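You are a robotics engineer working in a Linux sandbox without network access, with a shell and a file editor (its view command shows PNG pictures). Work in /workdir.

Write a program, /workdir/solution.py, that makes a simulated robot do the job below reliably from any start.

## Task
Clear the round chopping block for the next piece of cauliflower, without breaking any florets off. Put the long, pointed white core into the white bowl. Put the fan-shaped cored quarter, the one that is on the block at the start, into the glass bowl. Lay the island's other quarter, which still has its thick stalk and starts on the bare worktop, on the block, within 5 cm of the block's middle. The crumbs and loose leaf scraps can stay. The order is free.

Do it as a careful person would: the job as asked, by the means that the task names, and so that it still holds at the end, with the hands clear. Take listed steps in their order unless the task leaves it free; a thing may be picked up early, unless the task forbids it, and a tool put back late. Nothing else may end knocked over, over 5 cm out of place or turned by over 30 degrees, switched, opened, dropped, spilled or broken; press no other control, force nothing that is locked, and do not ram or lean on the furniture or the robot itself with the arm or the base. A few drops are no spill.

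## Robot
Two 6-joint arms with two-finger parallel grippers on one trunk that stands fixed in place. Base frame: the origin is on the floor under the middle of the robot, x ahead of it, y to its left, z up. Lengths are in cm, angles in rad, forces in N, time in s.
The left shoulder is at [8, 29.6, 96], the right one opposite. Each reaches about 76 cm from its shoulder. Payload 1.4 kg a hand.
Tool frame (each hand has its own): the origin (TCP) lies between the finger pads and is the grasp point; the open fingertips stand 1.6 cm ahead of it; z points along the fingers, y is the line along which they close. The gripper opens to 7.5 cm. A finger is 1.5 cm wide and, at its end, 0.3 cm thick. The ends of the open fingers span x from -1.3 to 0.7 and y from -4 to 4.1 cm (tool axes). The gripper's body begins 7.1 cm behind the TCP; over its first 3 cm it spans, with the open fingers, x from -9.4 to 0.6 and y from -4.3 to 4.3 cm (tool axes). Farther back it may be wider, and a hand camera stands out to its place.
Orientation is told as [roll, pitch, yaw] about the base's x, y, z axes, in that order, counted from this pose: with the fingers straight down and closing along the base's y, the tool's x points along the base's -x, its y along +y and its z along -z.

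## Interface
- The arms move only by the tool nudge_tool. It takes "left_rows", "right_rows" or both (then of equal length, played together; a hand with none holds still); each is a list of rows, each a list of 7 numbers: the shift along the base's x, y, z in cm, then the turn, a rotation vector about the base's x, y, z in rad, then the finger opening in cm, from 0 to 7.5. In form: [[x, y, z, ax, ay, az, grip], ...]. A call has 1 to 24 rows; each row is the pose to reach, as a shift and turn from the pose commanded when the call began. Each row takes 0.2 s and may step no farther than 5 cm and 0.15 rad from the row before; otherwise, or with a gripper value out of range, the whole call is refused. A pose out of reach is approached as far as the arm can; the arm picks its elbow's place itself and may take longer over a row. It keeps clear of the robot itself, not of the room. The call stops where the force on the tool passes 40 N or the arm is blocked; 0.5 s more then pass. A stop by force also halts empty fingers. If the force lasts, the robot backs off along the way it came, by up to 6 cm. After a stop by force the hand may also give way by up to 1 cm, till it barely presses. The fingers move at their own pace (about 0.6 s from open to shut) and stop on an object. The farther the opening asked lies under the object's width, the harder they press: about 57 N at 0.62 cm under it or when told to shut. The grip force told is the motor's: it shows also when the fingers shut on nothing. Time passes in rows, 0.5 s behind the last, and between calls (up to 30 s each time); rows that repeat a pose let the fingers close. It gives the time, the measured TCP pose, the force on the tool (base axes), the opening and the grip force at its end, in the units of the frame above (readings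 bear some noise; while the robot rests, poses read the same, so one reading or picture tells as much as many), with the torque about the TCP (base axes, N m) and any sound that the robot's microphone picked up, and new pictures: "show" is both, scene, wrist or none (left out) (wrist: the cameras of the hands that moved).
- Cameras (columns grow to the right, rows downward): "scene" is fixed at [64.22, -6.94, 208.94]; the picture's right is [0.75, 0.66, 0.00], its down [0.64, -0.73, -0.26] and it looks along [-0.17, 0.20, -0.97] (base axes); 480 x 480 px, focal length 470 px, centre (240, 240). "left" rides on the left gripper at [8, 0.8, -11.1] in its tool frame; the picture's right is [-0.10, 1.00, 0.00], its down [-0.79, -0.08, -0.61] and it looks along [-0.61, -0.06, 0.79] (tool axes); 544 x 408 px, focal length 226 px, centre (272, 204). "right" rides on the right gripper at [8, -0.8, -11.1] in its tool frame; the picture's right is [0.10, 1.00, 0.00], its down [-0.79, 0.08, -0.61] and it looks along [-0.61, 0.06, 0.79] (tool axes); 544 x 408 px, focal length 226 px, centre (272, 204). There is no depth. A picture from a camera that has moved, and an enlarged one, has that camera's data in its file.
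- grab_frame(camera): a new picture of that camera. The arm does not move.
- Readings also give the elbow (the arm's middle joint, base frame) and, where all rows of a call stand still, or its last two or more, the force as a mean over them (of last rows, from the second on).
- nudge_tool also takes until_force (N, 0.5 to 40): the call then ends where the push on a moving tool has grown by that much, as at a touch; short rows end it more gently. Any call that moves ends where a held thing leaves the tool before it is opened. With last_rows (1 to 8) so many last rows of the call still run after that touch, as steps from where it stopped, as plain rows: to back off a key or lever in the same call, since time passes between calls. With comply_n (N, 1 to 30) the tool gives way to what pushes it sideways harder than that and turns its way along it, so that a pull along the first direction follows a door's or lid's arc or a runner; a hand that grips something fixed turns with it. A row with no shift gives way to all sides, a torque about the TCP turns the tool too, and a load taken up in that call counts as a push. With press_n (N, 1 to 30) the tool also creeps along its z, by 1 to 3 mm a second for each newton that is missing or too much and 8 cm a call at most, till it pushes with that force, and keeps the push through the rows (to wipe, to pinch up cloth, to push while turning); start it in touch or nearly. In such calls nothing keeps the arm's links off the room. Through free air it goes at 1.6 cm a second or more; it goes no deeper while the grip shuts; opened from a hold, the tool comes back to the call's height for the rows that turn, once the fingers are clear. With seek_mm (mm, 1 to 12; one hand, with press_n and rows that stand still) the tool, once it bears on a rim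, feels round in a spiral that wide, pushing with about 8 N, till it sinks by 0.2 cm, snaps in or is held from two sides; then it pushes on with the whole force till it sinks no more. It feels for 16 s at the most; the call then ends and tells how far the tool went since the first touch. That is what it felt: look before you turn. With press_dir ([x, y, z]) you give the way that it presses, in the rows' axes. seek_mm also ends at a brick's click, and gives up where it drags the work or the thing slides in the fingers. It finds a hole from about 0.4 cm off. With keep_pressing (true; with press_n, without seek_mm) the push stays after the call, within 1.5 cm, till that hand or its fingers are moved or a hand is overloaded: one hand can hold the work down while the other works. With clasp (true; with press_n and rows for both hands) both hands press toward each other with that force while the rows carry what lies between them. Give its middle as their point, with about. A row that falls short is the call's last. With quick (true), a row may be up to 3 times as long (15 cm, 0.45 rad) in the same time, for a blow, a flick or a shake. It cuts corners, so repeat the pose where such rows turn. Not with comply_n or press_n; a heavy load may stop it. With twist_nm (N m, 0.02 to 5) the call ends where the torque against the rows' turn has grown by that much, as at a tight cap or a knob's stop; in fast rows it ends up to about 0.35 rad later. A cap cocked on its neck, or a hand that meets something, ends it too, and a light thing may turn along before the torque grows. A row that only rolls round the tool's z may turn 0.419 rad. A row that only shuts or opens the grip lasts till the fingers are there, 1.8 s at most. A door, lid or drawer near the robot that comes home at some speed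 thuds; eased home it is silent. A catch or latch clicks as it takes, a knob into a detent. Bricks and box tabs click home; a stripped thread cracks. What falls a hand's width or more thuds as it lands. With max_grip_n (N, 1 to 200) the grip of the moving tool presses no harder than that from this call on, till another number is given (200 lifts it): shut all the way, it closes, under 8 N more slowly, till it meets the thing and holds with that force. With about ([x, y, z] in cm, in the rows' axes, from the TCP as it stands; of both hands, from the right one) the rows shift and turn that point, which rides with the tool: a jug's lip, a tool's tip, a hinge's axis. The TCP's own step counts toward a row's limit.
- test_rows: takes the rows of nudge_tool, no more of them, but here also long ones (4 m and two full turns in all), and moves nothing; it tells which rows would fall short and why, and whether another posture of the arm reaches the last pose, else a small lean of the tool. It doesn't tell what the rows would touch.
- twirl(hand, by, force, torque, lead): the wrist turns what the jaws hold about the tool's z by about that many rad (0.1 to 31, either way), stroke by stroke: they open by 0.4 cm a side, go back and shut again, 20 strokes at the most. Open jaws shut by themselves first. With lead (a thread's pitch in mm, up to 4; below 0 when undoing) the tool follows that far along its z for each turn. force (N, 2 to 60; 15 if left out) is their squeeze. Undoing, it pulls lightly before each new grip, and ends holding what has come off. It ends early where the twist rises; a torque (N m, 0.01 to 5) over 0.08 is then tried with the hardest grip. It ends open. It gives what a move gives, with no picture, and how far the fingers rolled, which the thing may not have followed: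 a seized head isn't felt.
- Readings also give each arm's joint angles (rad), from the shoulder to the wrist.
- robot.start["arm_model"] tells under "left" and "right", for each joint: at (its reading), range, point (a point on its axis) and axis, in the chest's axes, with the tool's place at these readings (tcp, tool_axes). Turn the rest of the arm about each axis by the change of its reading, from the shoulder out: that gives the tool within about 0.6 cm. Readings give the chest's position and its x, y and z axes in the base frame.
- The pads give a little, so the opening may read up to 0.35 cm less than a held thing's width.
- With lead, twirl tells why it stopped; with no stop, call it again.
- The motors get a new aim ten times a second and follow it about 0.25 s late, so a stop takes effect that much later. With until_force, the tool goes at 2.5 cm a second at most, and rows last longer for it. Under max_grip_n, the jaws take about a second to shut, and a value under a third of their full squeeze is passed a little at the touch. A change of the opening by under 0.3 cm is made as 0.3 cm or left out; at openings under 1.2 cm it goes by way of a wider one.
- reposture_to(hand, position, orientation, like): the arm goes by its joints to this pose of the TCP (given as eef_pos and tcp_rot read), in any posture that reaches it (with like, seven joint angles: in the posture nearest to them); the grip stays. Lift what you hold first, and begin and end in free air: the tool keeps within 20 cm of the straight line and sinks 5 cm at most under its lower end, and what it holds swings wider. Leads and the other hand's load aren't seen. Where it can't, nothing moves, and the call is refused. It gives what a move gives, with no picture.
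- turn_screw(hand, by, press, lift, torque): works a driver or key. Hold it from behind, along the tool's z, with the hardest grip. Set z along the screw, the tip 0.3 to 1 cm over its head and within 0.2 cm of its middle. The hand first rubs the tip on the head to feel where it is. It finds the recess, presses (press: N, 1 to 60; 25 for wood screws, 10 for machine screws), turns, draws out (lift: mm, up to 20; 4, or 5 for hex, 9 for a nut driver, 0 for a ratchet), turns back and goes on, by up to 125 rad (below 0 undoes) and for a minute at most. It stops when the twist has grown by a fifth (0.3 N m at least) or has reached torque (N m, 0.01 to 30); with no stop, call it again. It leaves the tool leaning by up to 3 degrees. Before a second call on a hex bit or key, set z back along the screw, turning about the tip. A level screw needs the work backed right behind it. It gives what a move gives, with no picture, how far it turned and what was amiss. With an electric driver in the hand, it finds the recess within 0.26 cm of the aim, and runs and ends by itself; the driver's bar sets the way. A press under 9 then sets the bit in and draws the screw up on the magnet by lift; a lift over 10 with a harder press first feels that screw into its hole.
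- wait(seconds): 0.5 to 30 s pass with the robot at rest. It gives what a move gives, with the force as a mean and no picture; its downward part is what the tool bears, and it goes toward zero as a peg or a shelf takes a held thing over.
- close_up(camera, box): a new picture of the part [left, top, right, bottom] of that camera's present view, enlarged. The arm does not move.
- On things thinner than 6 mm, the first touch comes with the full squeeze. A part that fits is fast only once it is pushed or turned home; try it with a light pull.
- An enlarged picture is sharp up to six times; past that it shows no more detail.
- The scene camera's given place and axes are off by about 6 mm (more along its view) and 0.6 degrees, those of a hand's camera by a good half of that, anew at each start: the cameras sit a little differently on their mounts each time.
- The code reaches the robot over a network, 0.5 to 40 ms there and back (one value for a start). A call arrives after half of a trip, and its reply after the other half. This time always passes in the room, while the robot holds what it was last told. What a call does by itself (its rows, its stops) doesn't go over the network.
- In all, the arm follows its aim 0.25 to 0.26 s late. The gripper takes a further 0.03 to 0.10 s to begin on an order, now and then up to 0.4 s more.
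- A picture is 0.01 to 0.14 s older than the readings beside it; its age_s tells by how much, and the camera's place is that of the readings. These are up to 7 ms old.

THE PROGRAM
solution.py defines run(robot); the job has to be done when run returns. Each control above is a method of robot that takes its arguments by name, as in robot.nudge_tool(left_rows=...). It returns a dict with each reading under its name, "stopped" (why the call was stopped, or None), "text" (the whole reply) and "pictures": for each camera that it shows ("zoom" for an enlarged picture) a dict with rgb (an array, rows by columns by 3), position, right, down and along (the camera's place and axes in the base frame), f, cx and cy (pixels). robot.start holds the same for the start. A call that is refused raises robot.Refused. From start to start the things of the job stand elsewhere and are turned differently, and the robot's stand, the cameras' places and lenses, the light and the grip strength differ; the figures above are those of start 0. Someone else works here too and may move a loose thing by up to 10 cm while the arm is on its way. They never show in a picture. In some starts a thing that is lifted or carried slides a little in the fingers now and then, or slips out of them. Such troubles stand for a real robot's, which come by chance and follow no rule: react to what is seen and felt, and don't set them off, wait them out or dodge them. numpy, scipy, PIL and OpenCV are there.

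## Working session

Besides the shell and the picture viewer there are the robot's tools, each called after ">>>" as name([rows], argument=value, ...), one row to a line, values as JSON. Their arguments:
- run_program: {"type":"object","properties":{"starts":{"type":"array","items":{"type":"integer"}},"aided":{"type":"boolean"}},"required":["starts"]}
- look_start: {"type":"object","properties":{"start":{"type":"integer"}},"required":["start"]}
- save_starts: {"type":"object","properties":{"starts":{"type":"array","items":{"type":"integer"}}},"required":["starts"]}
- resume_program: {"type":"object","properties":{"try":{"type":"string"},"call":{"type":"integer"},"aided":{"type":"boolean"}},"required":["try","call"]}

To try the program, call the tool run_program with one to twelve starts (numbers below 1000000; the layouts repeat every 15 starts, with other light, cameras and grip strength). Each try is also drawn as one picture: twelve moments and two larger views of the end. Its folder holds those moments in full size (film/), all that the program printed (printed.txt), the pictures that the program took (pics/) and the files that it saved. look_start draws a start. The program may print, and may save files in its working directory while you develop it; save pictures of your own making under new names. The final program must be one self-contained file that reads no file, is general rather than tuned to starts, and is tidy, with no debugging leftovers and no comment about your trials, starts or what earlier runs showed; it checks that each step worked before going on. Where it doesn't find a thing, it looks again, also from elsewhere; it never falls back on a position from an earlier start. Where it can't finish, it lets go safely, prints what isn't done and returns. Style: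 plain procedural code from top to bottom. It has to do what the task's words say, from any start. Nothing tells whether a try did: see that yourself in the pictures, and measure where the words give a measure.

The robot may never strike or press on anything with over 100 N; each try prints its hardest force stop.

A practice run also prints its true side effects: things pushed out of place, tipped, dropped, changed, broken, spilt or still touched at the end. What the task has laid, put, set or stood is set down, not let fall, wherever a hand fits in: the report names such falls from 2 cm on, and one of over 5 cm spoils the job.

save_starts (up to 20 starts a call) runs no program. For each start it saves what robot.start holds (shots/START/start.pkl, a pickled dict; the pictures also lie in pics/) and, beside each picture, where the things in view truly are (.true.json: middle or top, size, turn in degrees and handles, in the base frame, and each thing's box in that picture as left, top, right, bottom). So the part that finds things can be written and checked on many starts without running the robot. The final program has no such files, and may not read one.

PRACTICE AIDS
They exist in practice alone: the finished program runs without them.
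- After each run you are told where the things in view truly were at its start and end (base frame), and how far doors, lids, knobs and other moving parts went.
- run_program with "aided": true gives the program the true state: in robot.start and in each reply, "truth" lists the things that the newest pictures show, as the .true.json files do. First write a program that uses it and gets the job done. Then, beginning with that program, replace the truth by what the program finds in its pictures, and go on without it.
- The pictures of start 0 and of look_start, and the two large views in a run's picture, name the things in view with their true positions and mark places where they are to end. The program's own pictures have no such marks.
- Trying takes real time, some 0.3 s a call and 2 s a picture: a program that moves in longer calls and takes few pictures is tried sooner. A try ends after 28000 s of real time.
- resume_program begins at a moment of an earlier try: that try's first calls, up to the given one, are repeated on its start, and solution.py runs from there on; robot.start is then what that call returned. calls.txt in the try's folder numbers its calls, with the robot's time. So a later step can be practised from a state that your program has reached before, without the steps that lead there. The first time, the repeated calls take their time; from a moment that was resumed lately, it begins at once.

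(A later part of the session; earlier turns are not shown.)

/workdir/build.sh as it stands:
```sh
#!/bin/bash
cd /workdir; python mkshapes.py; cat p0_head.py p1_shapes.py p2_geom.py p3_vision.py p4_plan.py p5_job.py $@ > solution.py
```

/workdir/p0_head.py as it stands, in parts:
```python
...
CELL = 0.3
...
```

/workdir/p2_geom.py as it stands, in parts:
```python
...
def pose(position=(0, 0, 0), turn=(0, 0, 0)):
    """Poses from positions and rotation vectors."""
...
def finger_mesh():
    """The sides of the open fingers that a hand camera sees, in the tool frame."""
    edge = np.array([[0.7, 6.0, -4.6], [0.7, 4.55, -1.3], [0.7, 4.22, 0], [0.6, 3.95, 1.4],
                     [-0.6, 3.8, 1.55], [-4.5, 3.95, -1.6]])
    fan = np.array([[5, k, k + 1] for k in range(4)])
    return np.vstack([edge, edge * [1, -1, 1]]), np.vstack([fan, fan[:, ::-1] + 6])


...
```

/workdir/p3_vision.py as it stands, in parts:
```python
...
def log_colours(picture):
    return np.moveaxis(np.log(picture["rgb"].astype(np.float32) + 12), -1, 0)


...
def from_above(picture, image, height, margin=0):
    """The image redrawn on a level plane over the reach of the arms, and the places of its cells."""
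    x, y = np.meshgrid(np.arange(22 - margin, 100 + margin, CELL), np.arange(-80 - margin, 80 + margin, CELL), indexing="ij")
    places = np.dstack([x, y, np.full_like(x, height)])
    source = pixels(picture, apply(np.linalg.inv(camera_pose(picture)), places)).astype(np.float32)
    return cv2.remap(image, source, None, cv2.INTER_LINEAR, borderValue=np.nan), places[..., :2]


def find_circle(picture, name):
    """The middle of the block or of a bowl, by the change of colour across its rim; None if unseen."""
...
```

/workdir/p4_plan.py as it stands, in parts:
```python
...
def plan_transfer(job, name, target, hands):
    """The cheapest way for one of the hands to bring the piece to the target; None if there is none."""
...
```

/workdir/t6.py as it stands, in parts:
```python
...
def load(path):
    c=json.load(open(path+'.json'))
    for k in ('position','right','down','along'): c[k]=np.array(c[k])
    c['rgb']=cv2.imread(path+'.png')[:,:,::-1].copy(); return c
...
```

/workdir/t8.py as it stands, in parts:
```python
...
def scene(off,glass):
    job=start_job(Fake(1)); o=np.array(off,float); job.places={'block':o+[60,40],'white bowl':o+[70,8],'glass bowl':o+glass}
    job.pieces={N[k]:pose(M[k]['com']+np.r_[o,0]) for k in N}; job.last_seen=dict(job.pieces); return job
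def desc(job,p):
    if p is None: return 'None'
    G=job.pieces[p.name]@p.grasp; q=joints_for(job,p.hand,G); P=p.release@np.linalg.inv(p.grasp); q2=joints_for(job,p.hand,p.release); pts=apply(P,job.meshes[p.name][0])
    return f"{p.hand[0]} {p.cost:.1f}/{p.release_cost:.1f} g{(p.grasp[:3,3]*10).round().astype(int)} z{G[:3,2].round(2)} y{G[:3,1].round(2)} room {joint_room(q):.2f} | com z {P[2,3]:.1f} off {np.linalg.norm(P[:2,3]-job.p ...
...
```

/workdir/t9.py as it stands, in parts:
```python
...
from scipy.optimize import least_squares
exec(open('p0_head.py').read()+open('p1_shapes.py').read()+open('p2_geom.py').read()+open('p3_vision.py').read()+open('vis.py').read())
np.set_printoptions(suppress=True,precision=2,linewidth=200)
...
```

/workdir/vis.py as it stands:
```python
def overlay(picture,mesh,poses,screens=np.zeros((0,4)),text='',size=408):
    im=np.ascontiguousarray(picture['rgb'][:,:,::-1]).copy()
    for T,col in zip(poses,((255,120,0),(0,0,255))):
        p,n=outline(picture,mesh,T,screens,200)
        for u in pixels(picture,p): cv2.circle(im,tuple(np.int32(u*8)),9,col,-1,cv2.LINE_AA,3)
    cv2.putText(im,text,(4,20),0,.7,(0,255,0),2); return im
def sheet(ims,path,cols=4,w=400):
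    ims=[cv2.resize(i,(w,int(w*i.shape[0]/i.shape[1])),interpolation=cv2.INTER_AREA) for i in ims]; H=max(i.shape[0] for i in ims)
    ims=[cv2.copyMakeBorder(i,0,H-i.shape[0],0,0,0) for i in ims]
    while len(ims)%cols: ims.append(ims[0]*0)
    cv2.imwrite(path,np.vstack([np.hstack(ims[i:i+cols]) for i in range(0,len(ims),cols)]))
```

View /workdir/tmp/a.png

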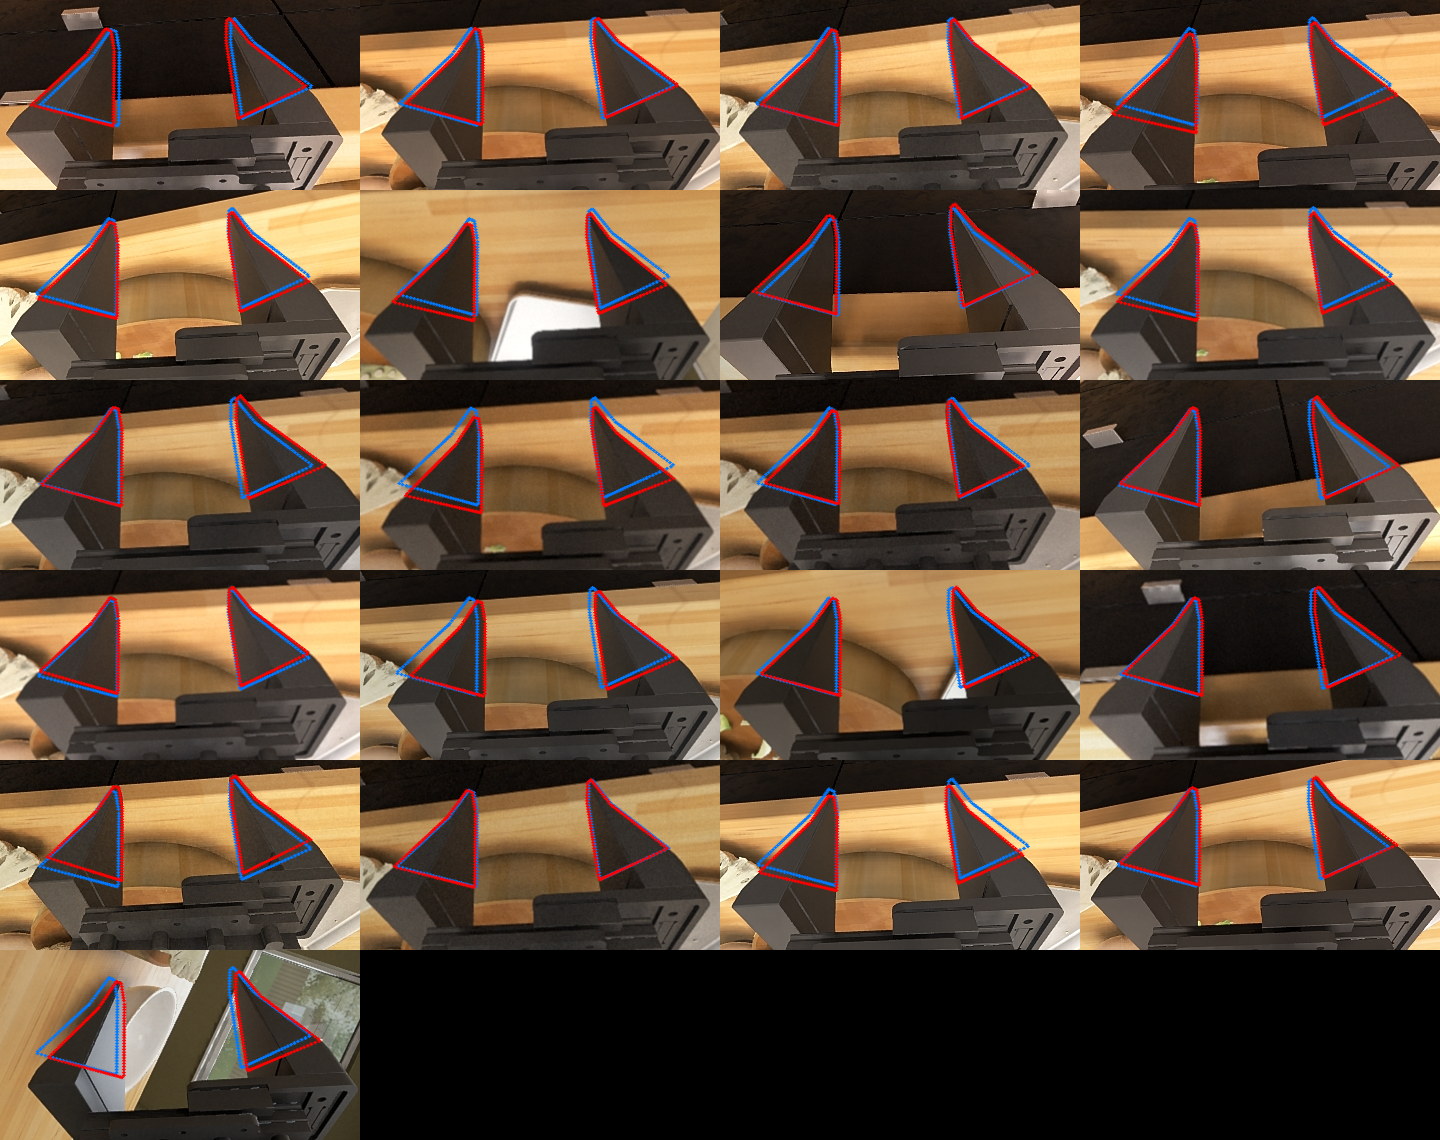

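```bash
cd /workdir && python - <<'E'
s=open('p2_geom.py').read()
a=s.index('    edge = np.array([[0.7, 6.0'); b=s.index('    fan = ')
s=s[:a]+'''    edge = np.array([[0.87, 5.7, -4.73], [0.87, 4.35, -1.48], [0.76, 3.93, 1.38], [0.15, 3.9, 2.1],
                     [-0.85, 3.74, 1.17], [-4.38, 3.99, -2.3]])
'''+s[b:]
open('p2_geom.py','w').write(s)
E
cat t8.py; cat t6.py | head -40; cat grasps.txt; cat glib.py; cat mkshapes.py; cp runs/012_start13/pics/156_scene.png tmp/x.png; ls runs/012_start13/film; python -c "
import cv2,numpy as np
a=cv2.imread('runs/012_start13/pics/156_scene.png');b=cv2.imread('runs/012_start13/pics/122_scene.png');c=cv2.imread('runs/012_start13/pics/103_scene.png');d=cv2.imread('runs/012_start13/pics/044_scene.png')
cv2.imwrite('tmp/a.png',np.vstack([np.hstack([a,b]),np.hstack([c,d])]))"
```

```text
from t6 import *
import sys
def scene(off,glass):
    job=start_job(Fake(1)); o=np.array(off,float); job.places={'block':o+[60,40],'white bowl':o+[70,8],'glass bowl':o+glass}
    job.pieces={N[k]:pose(M[k]['com']+np.r_[o,0]) for k in N}; job.last_seen=dict(job.pieces); return job
def desc(job,p):
    if p is None: return 'None'
    G=job.pieces[p.name]@p.grasp; q=joints_for(job,p.hand,G); P=p.release@np.linalg.inv(p.grasp); q2=joints_for(job,p.hand,p.release); pts=apply(P,job.meshes[p.name][0])
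    return f"{p.hand[0]} {p.cost:.1f}/{p.release_cost:.1f} g{(p.grasp[:3,3]*10).round().astype(int)} z{G[:3,2].round(2)} y{G[:3,1].round(2)} room {joint_room(q):.2f} | com z {P[2,3]:.1f} off {np.linalg.norm(P[:2,3]-job.places[GOALS[p.name]]):.1f} tilt {np.degrees(np.arccos(P[2,2])):.0f} fall {(pts[:,2]-ground(job,pts[:,:2])).min():.1f} room {joint_room(q2):.2f} gap {arm_clearance(job,p.hand,q2,OPENINGS[p.name],p.name):.1f}"
if __name__=='__main__':
  for off,glass in (((0,0),(42.7,-9.6)),((0,0),(46,1.5)),((5,5),(44.2,-7.5)),((0,-40),(44,-11.4)),((5,-15),(44,-5)),((0,-30),(44,-5))):
    job=scene(off,glass); print(off,glass)
    for name in GOALS:
        t0=time.time(); p=plan_transfer(job,name,job.places[GOALS[name]],list(SIDES)); print('  ',name[:5],desc(job,p),f'{time.time()-t0:.0f}s'); job.pieces.pop(name)
from solution import *
import solution,pickle,time,json,glob
exec(open('vis.py').read())
M=pickle.load(open('tmp/mesh.pkl','rb')); N={'C':'cored quarter','K':'core','Q':'stalk quarter'}
def load(path):
    c=json.load(open(path+'.json'))
    for k in ('position','right','down','along'): c[k]=np.array(c[k])
    c['rgb']=cv2.imread(path+'.png')[:,:,::-1].copy(); return c
class Fake:
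    def __init__(s,n): s.start=pickle.load(open(f'shots/{n}/start.pkl','rb')); s.z=[load(f[:-4]) for f in sorted(glob.glob(f'runs/005_start{n}/pics/*zoom.png'))]; s.n=0
    def grab_frame(s,camera): return s.start
    def close_up(s,camera,box):
        s.n+=1; c=s.start['pictures']['scene']; k=480/(box[2]-box[0]); z=dict(c,f=c['f']*k,cx=(c['cx']-box[0])*k,cy=(c['cy']-box[1])*k)
        z['rgb']=cv2.resize(c['rgb'][box[1]:box[3],box[0]:box[2]],None,fx=k,fy=k,interpolation=cv2.INTER_CUBIC)
        for y in s.z:
            if np.hypot((z['cx']-240)/z['f']-(y['cx']-240)/y['f'],(z['cy']-240)/z['f']-(y['cy']-240)/y['f'])<.04: z=y
        return {'pictures':{'zoom':z}}
if __name__=='__main__':
  old=solution.match_piece; L=[]
  def mp(*a):
    r=old(*a); L.append(round(r[2],2)); return r
  solution.match_piece=mp
  for n in (0,1,3,4,5,6,7,11,12,13,14,16,19):
    r=Fake(n); job=start_job(r); find_vessels(job); sp=pale_spots(job); o=f'{n} spots {[round(float(x[1]),1) for x in sp]}'
    for k,name in N.items():
        L.clear(); t0=time.time()
        if find_piece(job,name,sp): d=step_between(pose(M[k]['com']+np.r_[job.places['block']-[60,40],0]),job.pieces[name]); o+=f' | {k} {d[:3].round(1)} {np.degrees(d[3:]).round()}'
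        o+=f' {[float(x) for x in L]} {time.time()-t0:.0f}s'
    print(o)
  print([len(rest_turns(job.meshes[n][0])) for n in GOALS])
# Pinches that hold a quarter, in its frame: grasp point (mm), closing line, direction of the fingers,
# how far the hand may turn either way about the closing line (degrees), width (mm) and cost.
GRASPS = {
    "cored quarter": [
        [-38, -8, 11, 35, 20, 91, 87, 29, -40, 40, 68, 0.0],
        [-40, 0, 11, 42, 18, 89, 87, 21, -45, 36, 70, 0.3],
        [-27, -25, 11, 38, 27, 89, 90, 13, -42, 44, 69, 0.3],
        [1, -39, 12, -1, 42, 91, 2, 91, -42, 48, 65, 0.5],
        [-13, -37, 14, 19, 47, 86, 69, 56, -46, 36, 66, 0.8],
        [-43, 15, 13, 42, -8, 90, 83, -37, -42, 36, 68, 0.8],
        [-46, 4, 17, -54, -3, -84, 83, -15, -53, 44, 66, 0.8],
        [-42, 15, 15, -51, 13, -85, 69, -52, -50, 44, 68, 1.0],
        [-5, -46, 17, -9, -47, -88, -1, 88, -47, 28, 61, 1.2],
        [-40, -15, 15, -46, -16, -88, 71, 53, -46, 48, 68, 1.2]],
    "stalk quarter": [
        [0, -25, 18, 28, 61, 74, 80, 30, -53, 20, 71, 0.0],
        [2, -28, 19, 35, 62, 70, 74, 28, -62, 28, 70, 0.3],
        [-10, -33, 28, 17, 61, 78, 11, 77, -63, 4, 71, 0.5],
        [2, -32, 23, -28, -61, -74, -1, 78, -63, 24, 71, 0.5],
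        [-24, -23, 32, 58, 54, 61, 78, -17, -60, 12, 72, 0.8],
        [-16, -29, 31, -48, -61, -63, 64, 24, -73, 8, 71, 1.2],
        [-17, -31, 28, 68, 40, 61, 70, -61, -37, 8, 72, 1.5]],
}
CORE_FLATS = np.array([[0.95, 0.0, 0.31], [0.0, 0.0, -1.0]])
from solution import *
import pickle,sys
from scipy.spatial import cKDTree
NM={'C':'cored quarter','K':'core','Q':'stalk quarter'}
def samples(V,F,n,rad):
    rng=np.random.default_rng(0); A=np.cross(V[F[:,1]]-V[F[:,0]],V[F[:,2]]-V[F[:,0]]); a=np.linalg.norm(A,axis=1)
    t=rng.choice(len(F),20000,p=a/a.sum()); b=rng.dirichlet([1,1,1],20000); D=(V[F[t]]*b[...,None]).sum(1); N=unit(A)[t]
    P=np.vstack([V,D[:n]]); nb=cKDTree(D).query_ball_point(P,rad); return P.astype(np.float32),unit(np.array([N[i].mean(0) for i in nb])).astype(np.float32)
def evalg(mod,T):
    P,N=mod; R=T[:,:3,:3].astype(np.float32); L=(P[None]-T[:,None,:3,3].astype(np.float32))@R; x,y,z=L[...,0],L[...,1],L[...,2]
    palm=((z<-5.4)&(x<1.2)&(x>-10)).any(1)|((z<-8.5)&(np.abs(y)<3)).any(1)
    m=(z<1.55)&(x<.7)&(x>-.5-(1.6-z)*1.0); hi=np.where(m,y,-20).max(1); lo=np.where(m,y,20).min(1); c=[]
    for e,s in ((hi,1),(lo,-1)):
        w=np.where(m,np.exp(np.minimum(s*(y-e[:,None]),0)/.07),0); w/=w.sum(1,keepdims=True)+1e-9; c+=[w@P,unit(w@N)]
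    a,na,b,nb=c; u=unit(a-b); ang=np.degrees(np.arccos(np.clip(np.minimum((u*na).sum(1),-(u*nb).sum(1)),-1,1))); skew=np.degrees(np.arccos(np.clip((u*R[:,:,1]).sum(1),-1,1)))
    bad=palm|(m.sum(1)<15)
    return dict(ang=np.where(bad,99,np.maximum(ang,.8*skew)),hi=hi,lo=lo,a=a,b=b,u=u)
E_=np.zeros((7,6)); E_[1:,:3]=np.array([[1,0,0],[-1,0,0],[0,0,1],[0,0,-1],[.7,0,-.7],[-.7,0,.7]])*.35; E_[1:,3:]=np.vstack([np.eye(3),-np.eye(3)])[[1,2,0,5,3,4]]*.045; EP=pose(E_[:,:3],E_[:,3:])
def robust(mod,T,k,rest=None):
    e=evalg(mod,T); T=T.copy(); T[:,:3,3]+=T[:,:3,1]*np.clip((e['hi']+e['lo'])/2,-3,3)[:,None]; w=e['hi']-e['lo']
    f=evalg(mod,(T[:,None]@EP).reshape(-1,4,4)); s=(f['ang']+12*np.maximum(f['hi']-f['lo']-6.7,0)+60*np.maximum(f['hi']-f['lo']-7.2,0)).reshape(len(T),-1); s=.6*s.mean(1)+.4*s.max(1)
    lever=np.linalg.norm(np.cross((e['a']+e['b'])/2,e['u']),axis=1); s=s+(.8 if k=='K' else 1.2)*lever
    if rest is not None:
        W=rest@T; floor=apply(rest,mod[0])[:,2].min(); g=[]
        for t,ww in zip(W,w):
            B=gripper_balls(opening_for(ww)) if k=='K' else B75; c=apply(t,B[:,:3]); g.append((c[:,2]-B[:,3]-np.minimum(.06*np.linalg.norm(c-c[0],axis=1),1.5)).min()-floor)
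        s=s+25*np.maximum(.45-np.array(g),0)+(0 if k=='K' else 2.5)*np.abs(np.cross(W[:,:3,3],W[:,:3,1])[:,2])
    return s,T,w
B75=gripper_balls(7.5)
def seeds(mod,n,rng):
    P,N=mod; D=P[:,None]-P[None]; W=np.linalg.norm(D,axis=2); D/=W[...,None]+1e-9
    c=np.minimum((D*N[:,None]).sum(2),-(D*N[None]).sum(2)); i,j=np.nonzero((c>.78)&(W<7.2)&(W>1.2)); k=rng.integers(len(i),size=n); i,j=i[k],j[k]
    y=unit(D[i,j]+rng.normal(size=(n,3))*.1); z=unit(np.cross(y,rng.normal(size=(n,3)))); T=np.tile(np.eye(4),(n,1,1)); T[:,:3,:3]=np.stack([np.cross(y,z),y,z],2); T[:,:3,3]=(P[i]+P[j])/2+.3*T[:,:3,0]
    return T
def dist(A,B): return np.linalg.norm(step_between(A,B)*[1,1,1,3.5,3.5,3.5],axis=-1)
def search(k,rest,count,keep=lambda W:np.ones(len(W),bool),n=6000):
    mod=samples(*piece_mesh(NM[k]),1300,.55); rng=np.random.default_rng(1); T=seeds(mod,n*8,rng); T=T[((rest@T)[:,2,2]<0)&keep(rest@T)][:n]
    r=[robust(mod,T[i:i+200],k,rest) for i in range(0,len(T),200)]; s=np.concatenate([x[0] for x in r]); T=np.concatenate([x[1] for x in r]); out=[]; tried=[]
    for i in np.argsort(s):
        if len(tried)>=count*2: break
        if any(dist(T[i],t)<2.2 for t in tried): continue
        tried.append(T[i]); b,sb=T[i],s[i]
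        for sd in (1,.8,.6,.4,.3):
            C=nudged(b,rng.normal(size=(50,6))*sd*np.array([.35,.35,.35,.1,.1,.1])); s2,C,w=robust(mod,C,k,rest); s2=s2+50*~keep(rest@C)
            if s2.min()<sb: b,sb=C[s2.argmin()],s2.min()
        out.append((sb,b))
    out.sort(key=lambda x:x[0]); res=[]
    for sb,b in out:
        if len(res)<count and not any(dist(b,r[1])<1.8 for r in res): res.append((sb,b))
    return mod,res
def row(mod,k,b):
    angs=np.arange(-64,65,8); s,T,w=robust(mod,b@pose(turn=np.outer(np.radians(angs),[0,1,0])),k); ok=(s<s[8]+6)&(np.abs(((T[:,:3,3]-b[:3,3])@b[:3,1]))<.15); l=h=8
    while l>0 and ok[l-1]: l-=1
    while h<16 and ok[h+1]: h+=1
    m=b@pose(turn=(0,np.radians(angs[l]+angs[h])/2,0))
    return [*np.round(m[:3,3]*10).astype(int).tolist(),*np.round(m[:3,1]*100).astype(int).tolist(),*np.round(m[:3,2]*100).astype(int).tolist(),int(angs[h]-angs[l])//2,int(round(w[8]*10))],s[8]
if __name__=='__main__':
    k=sys.argv[1]; com=pickle.load(open('tmp/mesh.pkl','rb'))[k]['com']
    mod,res=search(k,np.eye(4),16,lambda W:(W[:,0,2]>.15)&(W[:,2,2]>-.9)&(W[:,2,0]<.5))
    for sb,b in res:
        r,s=row(mod,k,b); e=evalg(mod,b[None]); print(k,'%.0f %.0f'%(sb,s),r,'z',b[:3,2].round(2),(e['a'][0]+com).round(1),(e['b'][0]+com).round(1))
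    if k!='K':
        p,z,y={'Q':([40.1,16.9,96.6],[.82,.2,-.54],[.34,.6,.73]),'C':([52.8,25.2,104.2],[.81,.42,-.41],[.35,.2,.91])}[k]; y=unit(np.array(y)); z=unit(z-y*(y@z)); b=np.eye(4); b[:3]=np.c_[np.cross(y,z),y,z,p-com]
        s,b,_=robust(mod,b[None],k,np.eye(4)); print('tested',s,row(mod,k,b[0]))
import pickle,numpy as np,textwrap
M=pickle.load(open('tmp/mesh.pkl','rb')); N={'C':'cored quarter','K':'core','Q':'stalk quarter'}
o='# Points on the surface of each piece (x, y, z in mm from its centre of mass, lying cut side up).\nSURFACES = {\n'
for k,n in N.items():
    V=np.round(M[k]['V']*10).astype(int); V=V[np.lexsort(V.T)]
    o+=f'    "{n}": """\n'+textwrap.fill(' '.join(','.join(map(str,v)) for v in V),100,initial_indent=' '*8,subsequent_indent=' '*8,break_on_hyphens=False)+'""",\n'
o+='}\n\n'+open('grasps.txt').read()+'\n'
open('p1_shapes.py','w').write(o)
00_0s.png
01_13s.png
02_33s.png
03_44s.png
04_56s.png
05_76s.png
06_94s.png
07_110s.png
08_132s.png
09_140s.png
10_165s.png
11_184s.png
```

View /workdir/tmp/a.png

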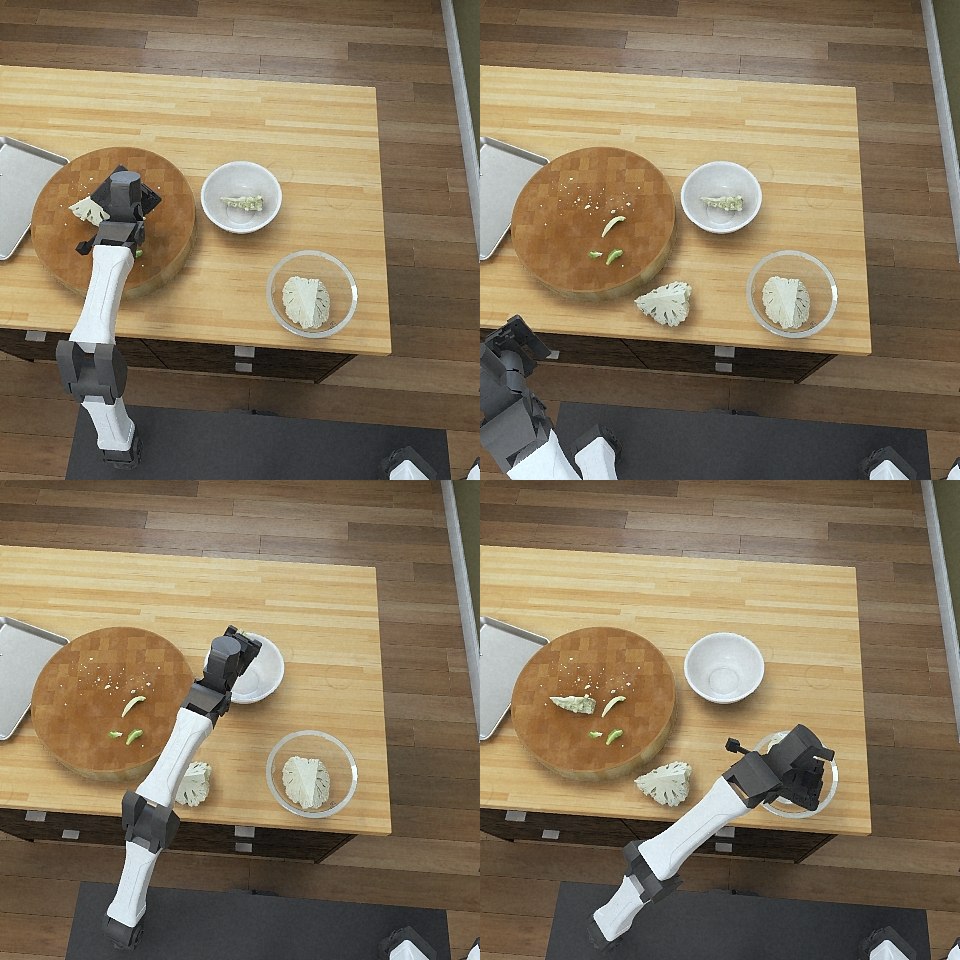

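```bash
cd /workdir && ./build.sh && cat > t10.py <<'E'
from t8 import *
job=scene((5,-15),(44,-5)); job.pieces.pop('cored quarter'); K0=job.pieces['core']
for spot,z in (((55.1,15.8),0),((61.5,12),0),((58,13),0),((55,-7),-7.8),((52,-4),-7.8)):
    for yaw in (-0.8,0,0.8,1.6,3.14):
        job.pieces['core']=job.last_seen['core']=pose(np.r_[spot,K0[2,3]+z],(0,0,yaw))
        print(spot,yaw,desc(job,plan_transfer(job,'core',job.places['white bowl'],['right'])))
E
time python t10.py; python t8.py | grep -v -e stalk -e cored
```

```text
(55.1, 15.8) -0.8 r 17.1/10.9 g[  8 -24  14] z[ 0.42  0.71 -0.56] y[-0.88  0.18 -0.44] room 0.28 | com z 102.4 off 4.8 tilt 27 fall 1.2 room 0.44 gap 0.9
(55.1, 15.8) 0 r 14.1/10.7 g[-10 -28  16] z[ 0.34  0.78 -0.52] y[-0.84 -0.   -0.54] room 0.44 | com z 102.1 off 4.7 tilt 14 fall 0.6 room 0.42 gap 0.8
(55.1, 15.8) 0.8 r 16.4/9.9 g[-24  18  16] z[ 0.83  0.2  -0.52] y[0.14 0.83 0.54] room 0.33 | com z 102.4 off 3.2 tilt 8 fall 0.5 room 0.52 gap 1.6
(55.1, 15.8) 1.6 r 11.0/8.3 g[-10  23  14] z[ 0.72  0.41 -0.56] y[-0.16  0.89  0.44] room 0.30 | com z 101.3 off 1.4 tilt 25 fall 1.1 room 0.36 gap 0.8
(55.1, 15.8) 3.14 None
(61.5, 12) -0.8 r 17.1/10.5 g[ -4 -36  18] z[ 0.72  0.5  -0.48] y[-0.68  0.37 -0.64] room 0.46 | com z 102.0 off 4.6 tilt 6 fall 0.6 room 0.43 gap 0.8
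(61.5, 12) 0 r 15.8/9.9 g[-15 -34  18] z[ 0.4   0.78 -0.48] y[-0.77 -0.   -0.64] room 0.37 | com z 101.4 off 4.3 tilt 6 fall 1.0 room 0.42 gap 0.7
(61.5, 12) 0.8 r 17.3/9.2 g[-28  24  18] z[ 0.87  0.13 -0.48] y[0.24 0.73 0.64] room 0.31 | com z 101.8 off 3.2 tilt 5 fall 0.7 room 0.47 gap 1.1
(61.5, 12) 1.6 r 14.9/9.0 g[-15  34  18] z[ 0.77  0.42 -0.48] y[-0.02  0.77  0.64] room 0.52 | com z 101.6 off 3.2 tilt 6 fall 0.6 room 0.43 gap 0.8
(61.5, 12) 3.14 None
(58, 13) -0.8 r 15.3/10.3 g[  3 -30  16] z[ 0.58  0.62 -0.52] y[-0.79  0.29 -0.54] room 0.52 | com z 101.8 off 4.7 tilt 29 fall 0.8 room 0.44 gap 0.8
(58, 13) 0 r 14.2/10.7 g[-10 -28  16] z[ 0.34  0.78 -0.52] y[-0.84 -0.   -0.54] room 0.34 | com z 102.0 off 4.8 tilt 15 fall 0.5 room 0.52 gap 0.8
(58, 13) 0.8 r 15.2/8.8 g[-24  18  16] z[ 0.83  0.2  -0.52] y[0.14 0.83 0.54] room 0.36 | com z 101.9 off 1.3 tilt 19 fall 1.2 room 0.38 gap 1.3
(58, 13) 1.6 r 12.5/9.1 g[-10  28  16] z[ 0.77  0.36 -0.52] y[-0.02  0.84  0.54] room 0.50 | com z 102.1 off 2.4 tilt 7 fall 0.0 room 0.43 gap 1.1
(58, 13) 3.14 None
(55, -7) -0.8 r 13.5/10.3 g[-2 -8 13] z[ 0.41  0.11 -0.9 ] y[-0.83  0.45 -0.32] room 0.45 | com z 101.4 off 3.0 tilt 58 fall 2.1 room 0.42 gap 0.8
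(55, -7) 0 r 14.9/10.7 g[-7 -5 13] z[ 0.41  0.13 -0.9 ] y[-0.85  0.41 -0.32] room 0.48 | com z 103.3 off 3.3 tilt 43 fall 0.1 room 0.44 gap 0.8
(55, -7) 0.8 None
(55, -7) 1.6 None
(55, -7) 3.14 None
(52, -4) -0.8 None
(52, -4) 0 None
(52, -4) 0.8 None
(52, -4) 1.6 None
(52, -4) 3.14 None
(0, 0) (42.7, -9.6)
   core l 7.2/5.9 g[-5 -3 13] z[ 0.29  0.43 -0.85] y[0.95 0.   0.32] room 0.36 | com z 99.5 off 0.9 tilt 86 fall 0.0 room 0.43 gap 0.8 1s
(0, 0) (46, 1.5)
   core l 7.4/6.1 g[-5 -3 13] z[ 0.29  0.43 -0.85] y[0.95 0.   0.32] room 0.36 | com z 99.7 off 1.0 tilt 89 fall 0.0 room 0.47 gap 0.9 1s
(5, 5) (44.2, -7.5)
   core l 10.3/6.6 g[-7 -5 15] z[ 0.39  0.43 -0.81] y[0.9  0.   0.44] room 0.30 | com z 99.6 off 0.9 tilt 95 fall 0.1 room 0.39 gap 0.6 1s
(0, -40) (44, -11.4)
   core r 6.4/5.2 g[ -9 -14  12] z[ 0.43  0.58 -0.69] y[-0.9   0.28 -0.32] room 0.41 | com z 98.6 off 1.5 tilt 18 fall 1.3 room 0.51 gap 0.8 2s
(5, -15) (44, -5)
   core l 16.2/14.2 g[-9 10 15] z[ 0.45 -0.37 -0.81] y[0.89 0.13 0.44] room 0.36 | com z 103.6 off 6.4 tilt 45 fall 0.4 room 0.34 gap 0.7 1s
(0, -30) (44, -5)
   core r 9.5/6.6 g[-10 -23  14] z[ 0.38  0.73 -0.56] y[-0.89  0.13 -0.44] room 0.32 | com z 99.0 off 3.5 tilt 24 fall 1.0 room 0.65 gap 1.0 1s
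real	0m8.406s
user	0m13.047s
sys	0m0.770s
```

```bash
cd /workdir && cat > t11.py <<'E'
from t6 import *
p=load('runs/012_start13/pics/122_scene'); q=load('runs/012_start13/pics/044_scene')
def tint(pic):
    c=find_circle(pic,'white bowl'); r,g,b=log_colours(pic)
    t,pl=from_above(pic,cv2.GaussianBlur(g-b,(0,0),0.7),96); d=np.linalg.norm(pl-c,axis=2)
    base=np.nanmedian(t[d<9]); return [round(float(((t>base+k)&(d<7.5)).sum()*CELL**2),1) for k in (0.04,0.06,0.09,0.12)]
print(tint(p),tint(q))
for n in range(20): print(n,tint(pickle.load(open(f'shots/{n}/start.pkl','rb'))['pictures']['scene']),end=' ')
E
python t11.py
```

```text
[38.6, 32.3, 26.9, 20.9] [0.0, 0.0, 0.0, 0.0]
0 [0.0, 0.0, 0.0, 0.0] 1 [0.0, 0.0, 0.0, 0.0] 2 [0.0, 0.0, 0.0, 0.0] 3 [0.0, 0.0, 0.0, 0.0] 4 [0.0, 0.0, 0.0, 0.0] 5 [0.0, 0.0, 0.0, 0.0] 6 [0.0, 0.0, 0.0, 0.0] 7 [0.0, 0.0, 0.0, 0.0] 8 [0.0, 0.0, 0.0, 0.0] 9 [0.0, 0.0, 0.0, 0.0] 10 [0.0, 0.0, 0.0, 0.0] 11 [0.0, 0.0, 0.0, 0.0] 12 [0.0, 0.0, 0.0, 0.0] 13 [0.0, 0.0, 0.0, 0.0] 14 [0.0, 0.0, 0.0, 0.0] 15 [0.0, 0.0, 0.0, 0.0] 16 [0.0, 0.0, 0.0, 0.0] 17 [0.0, 0.0, 0.0, 0.0] 18 [0.0, 0.0, 0.0, 0.0] 19 [0.0, 0.0, 0.0, 0.0] 
```

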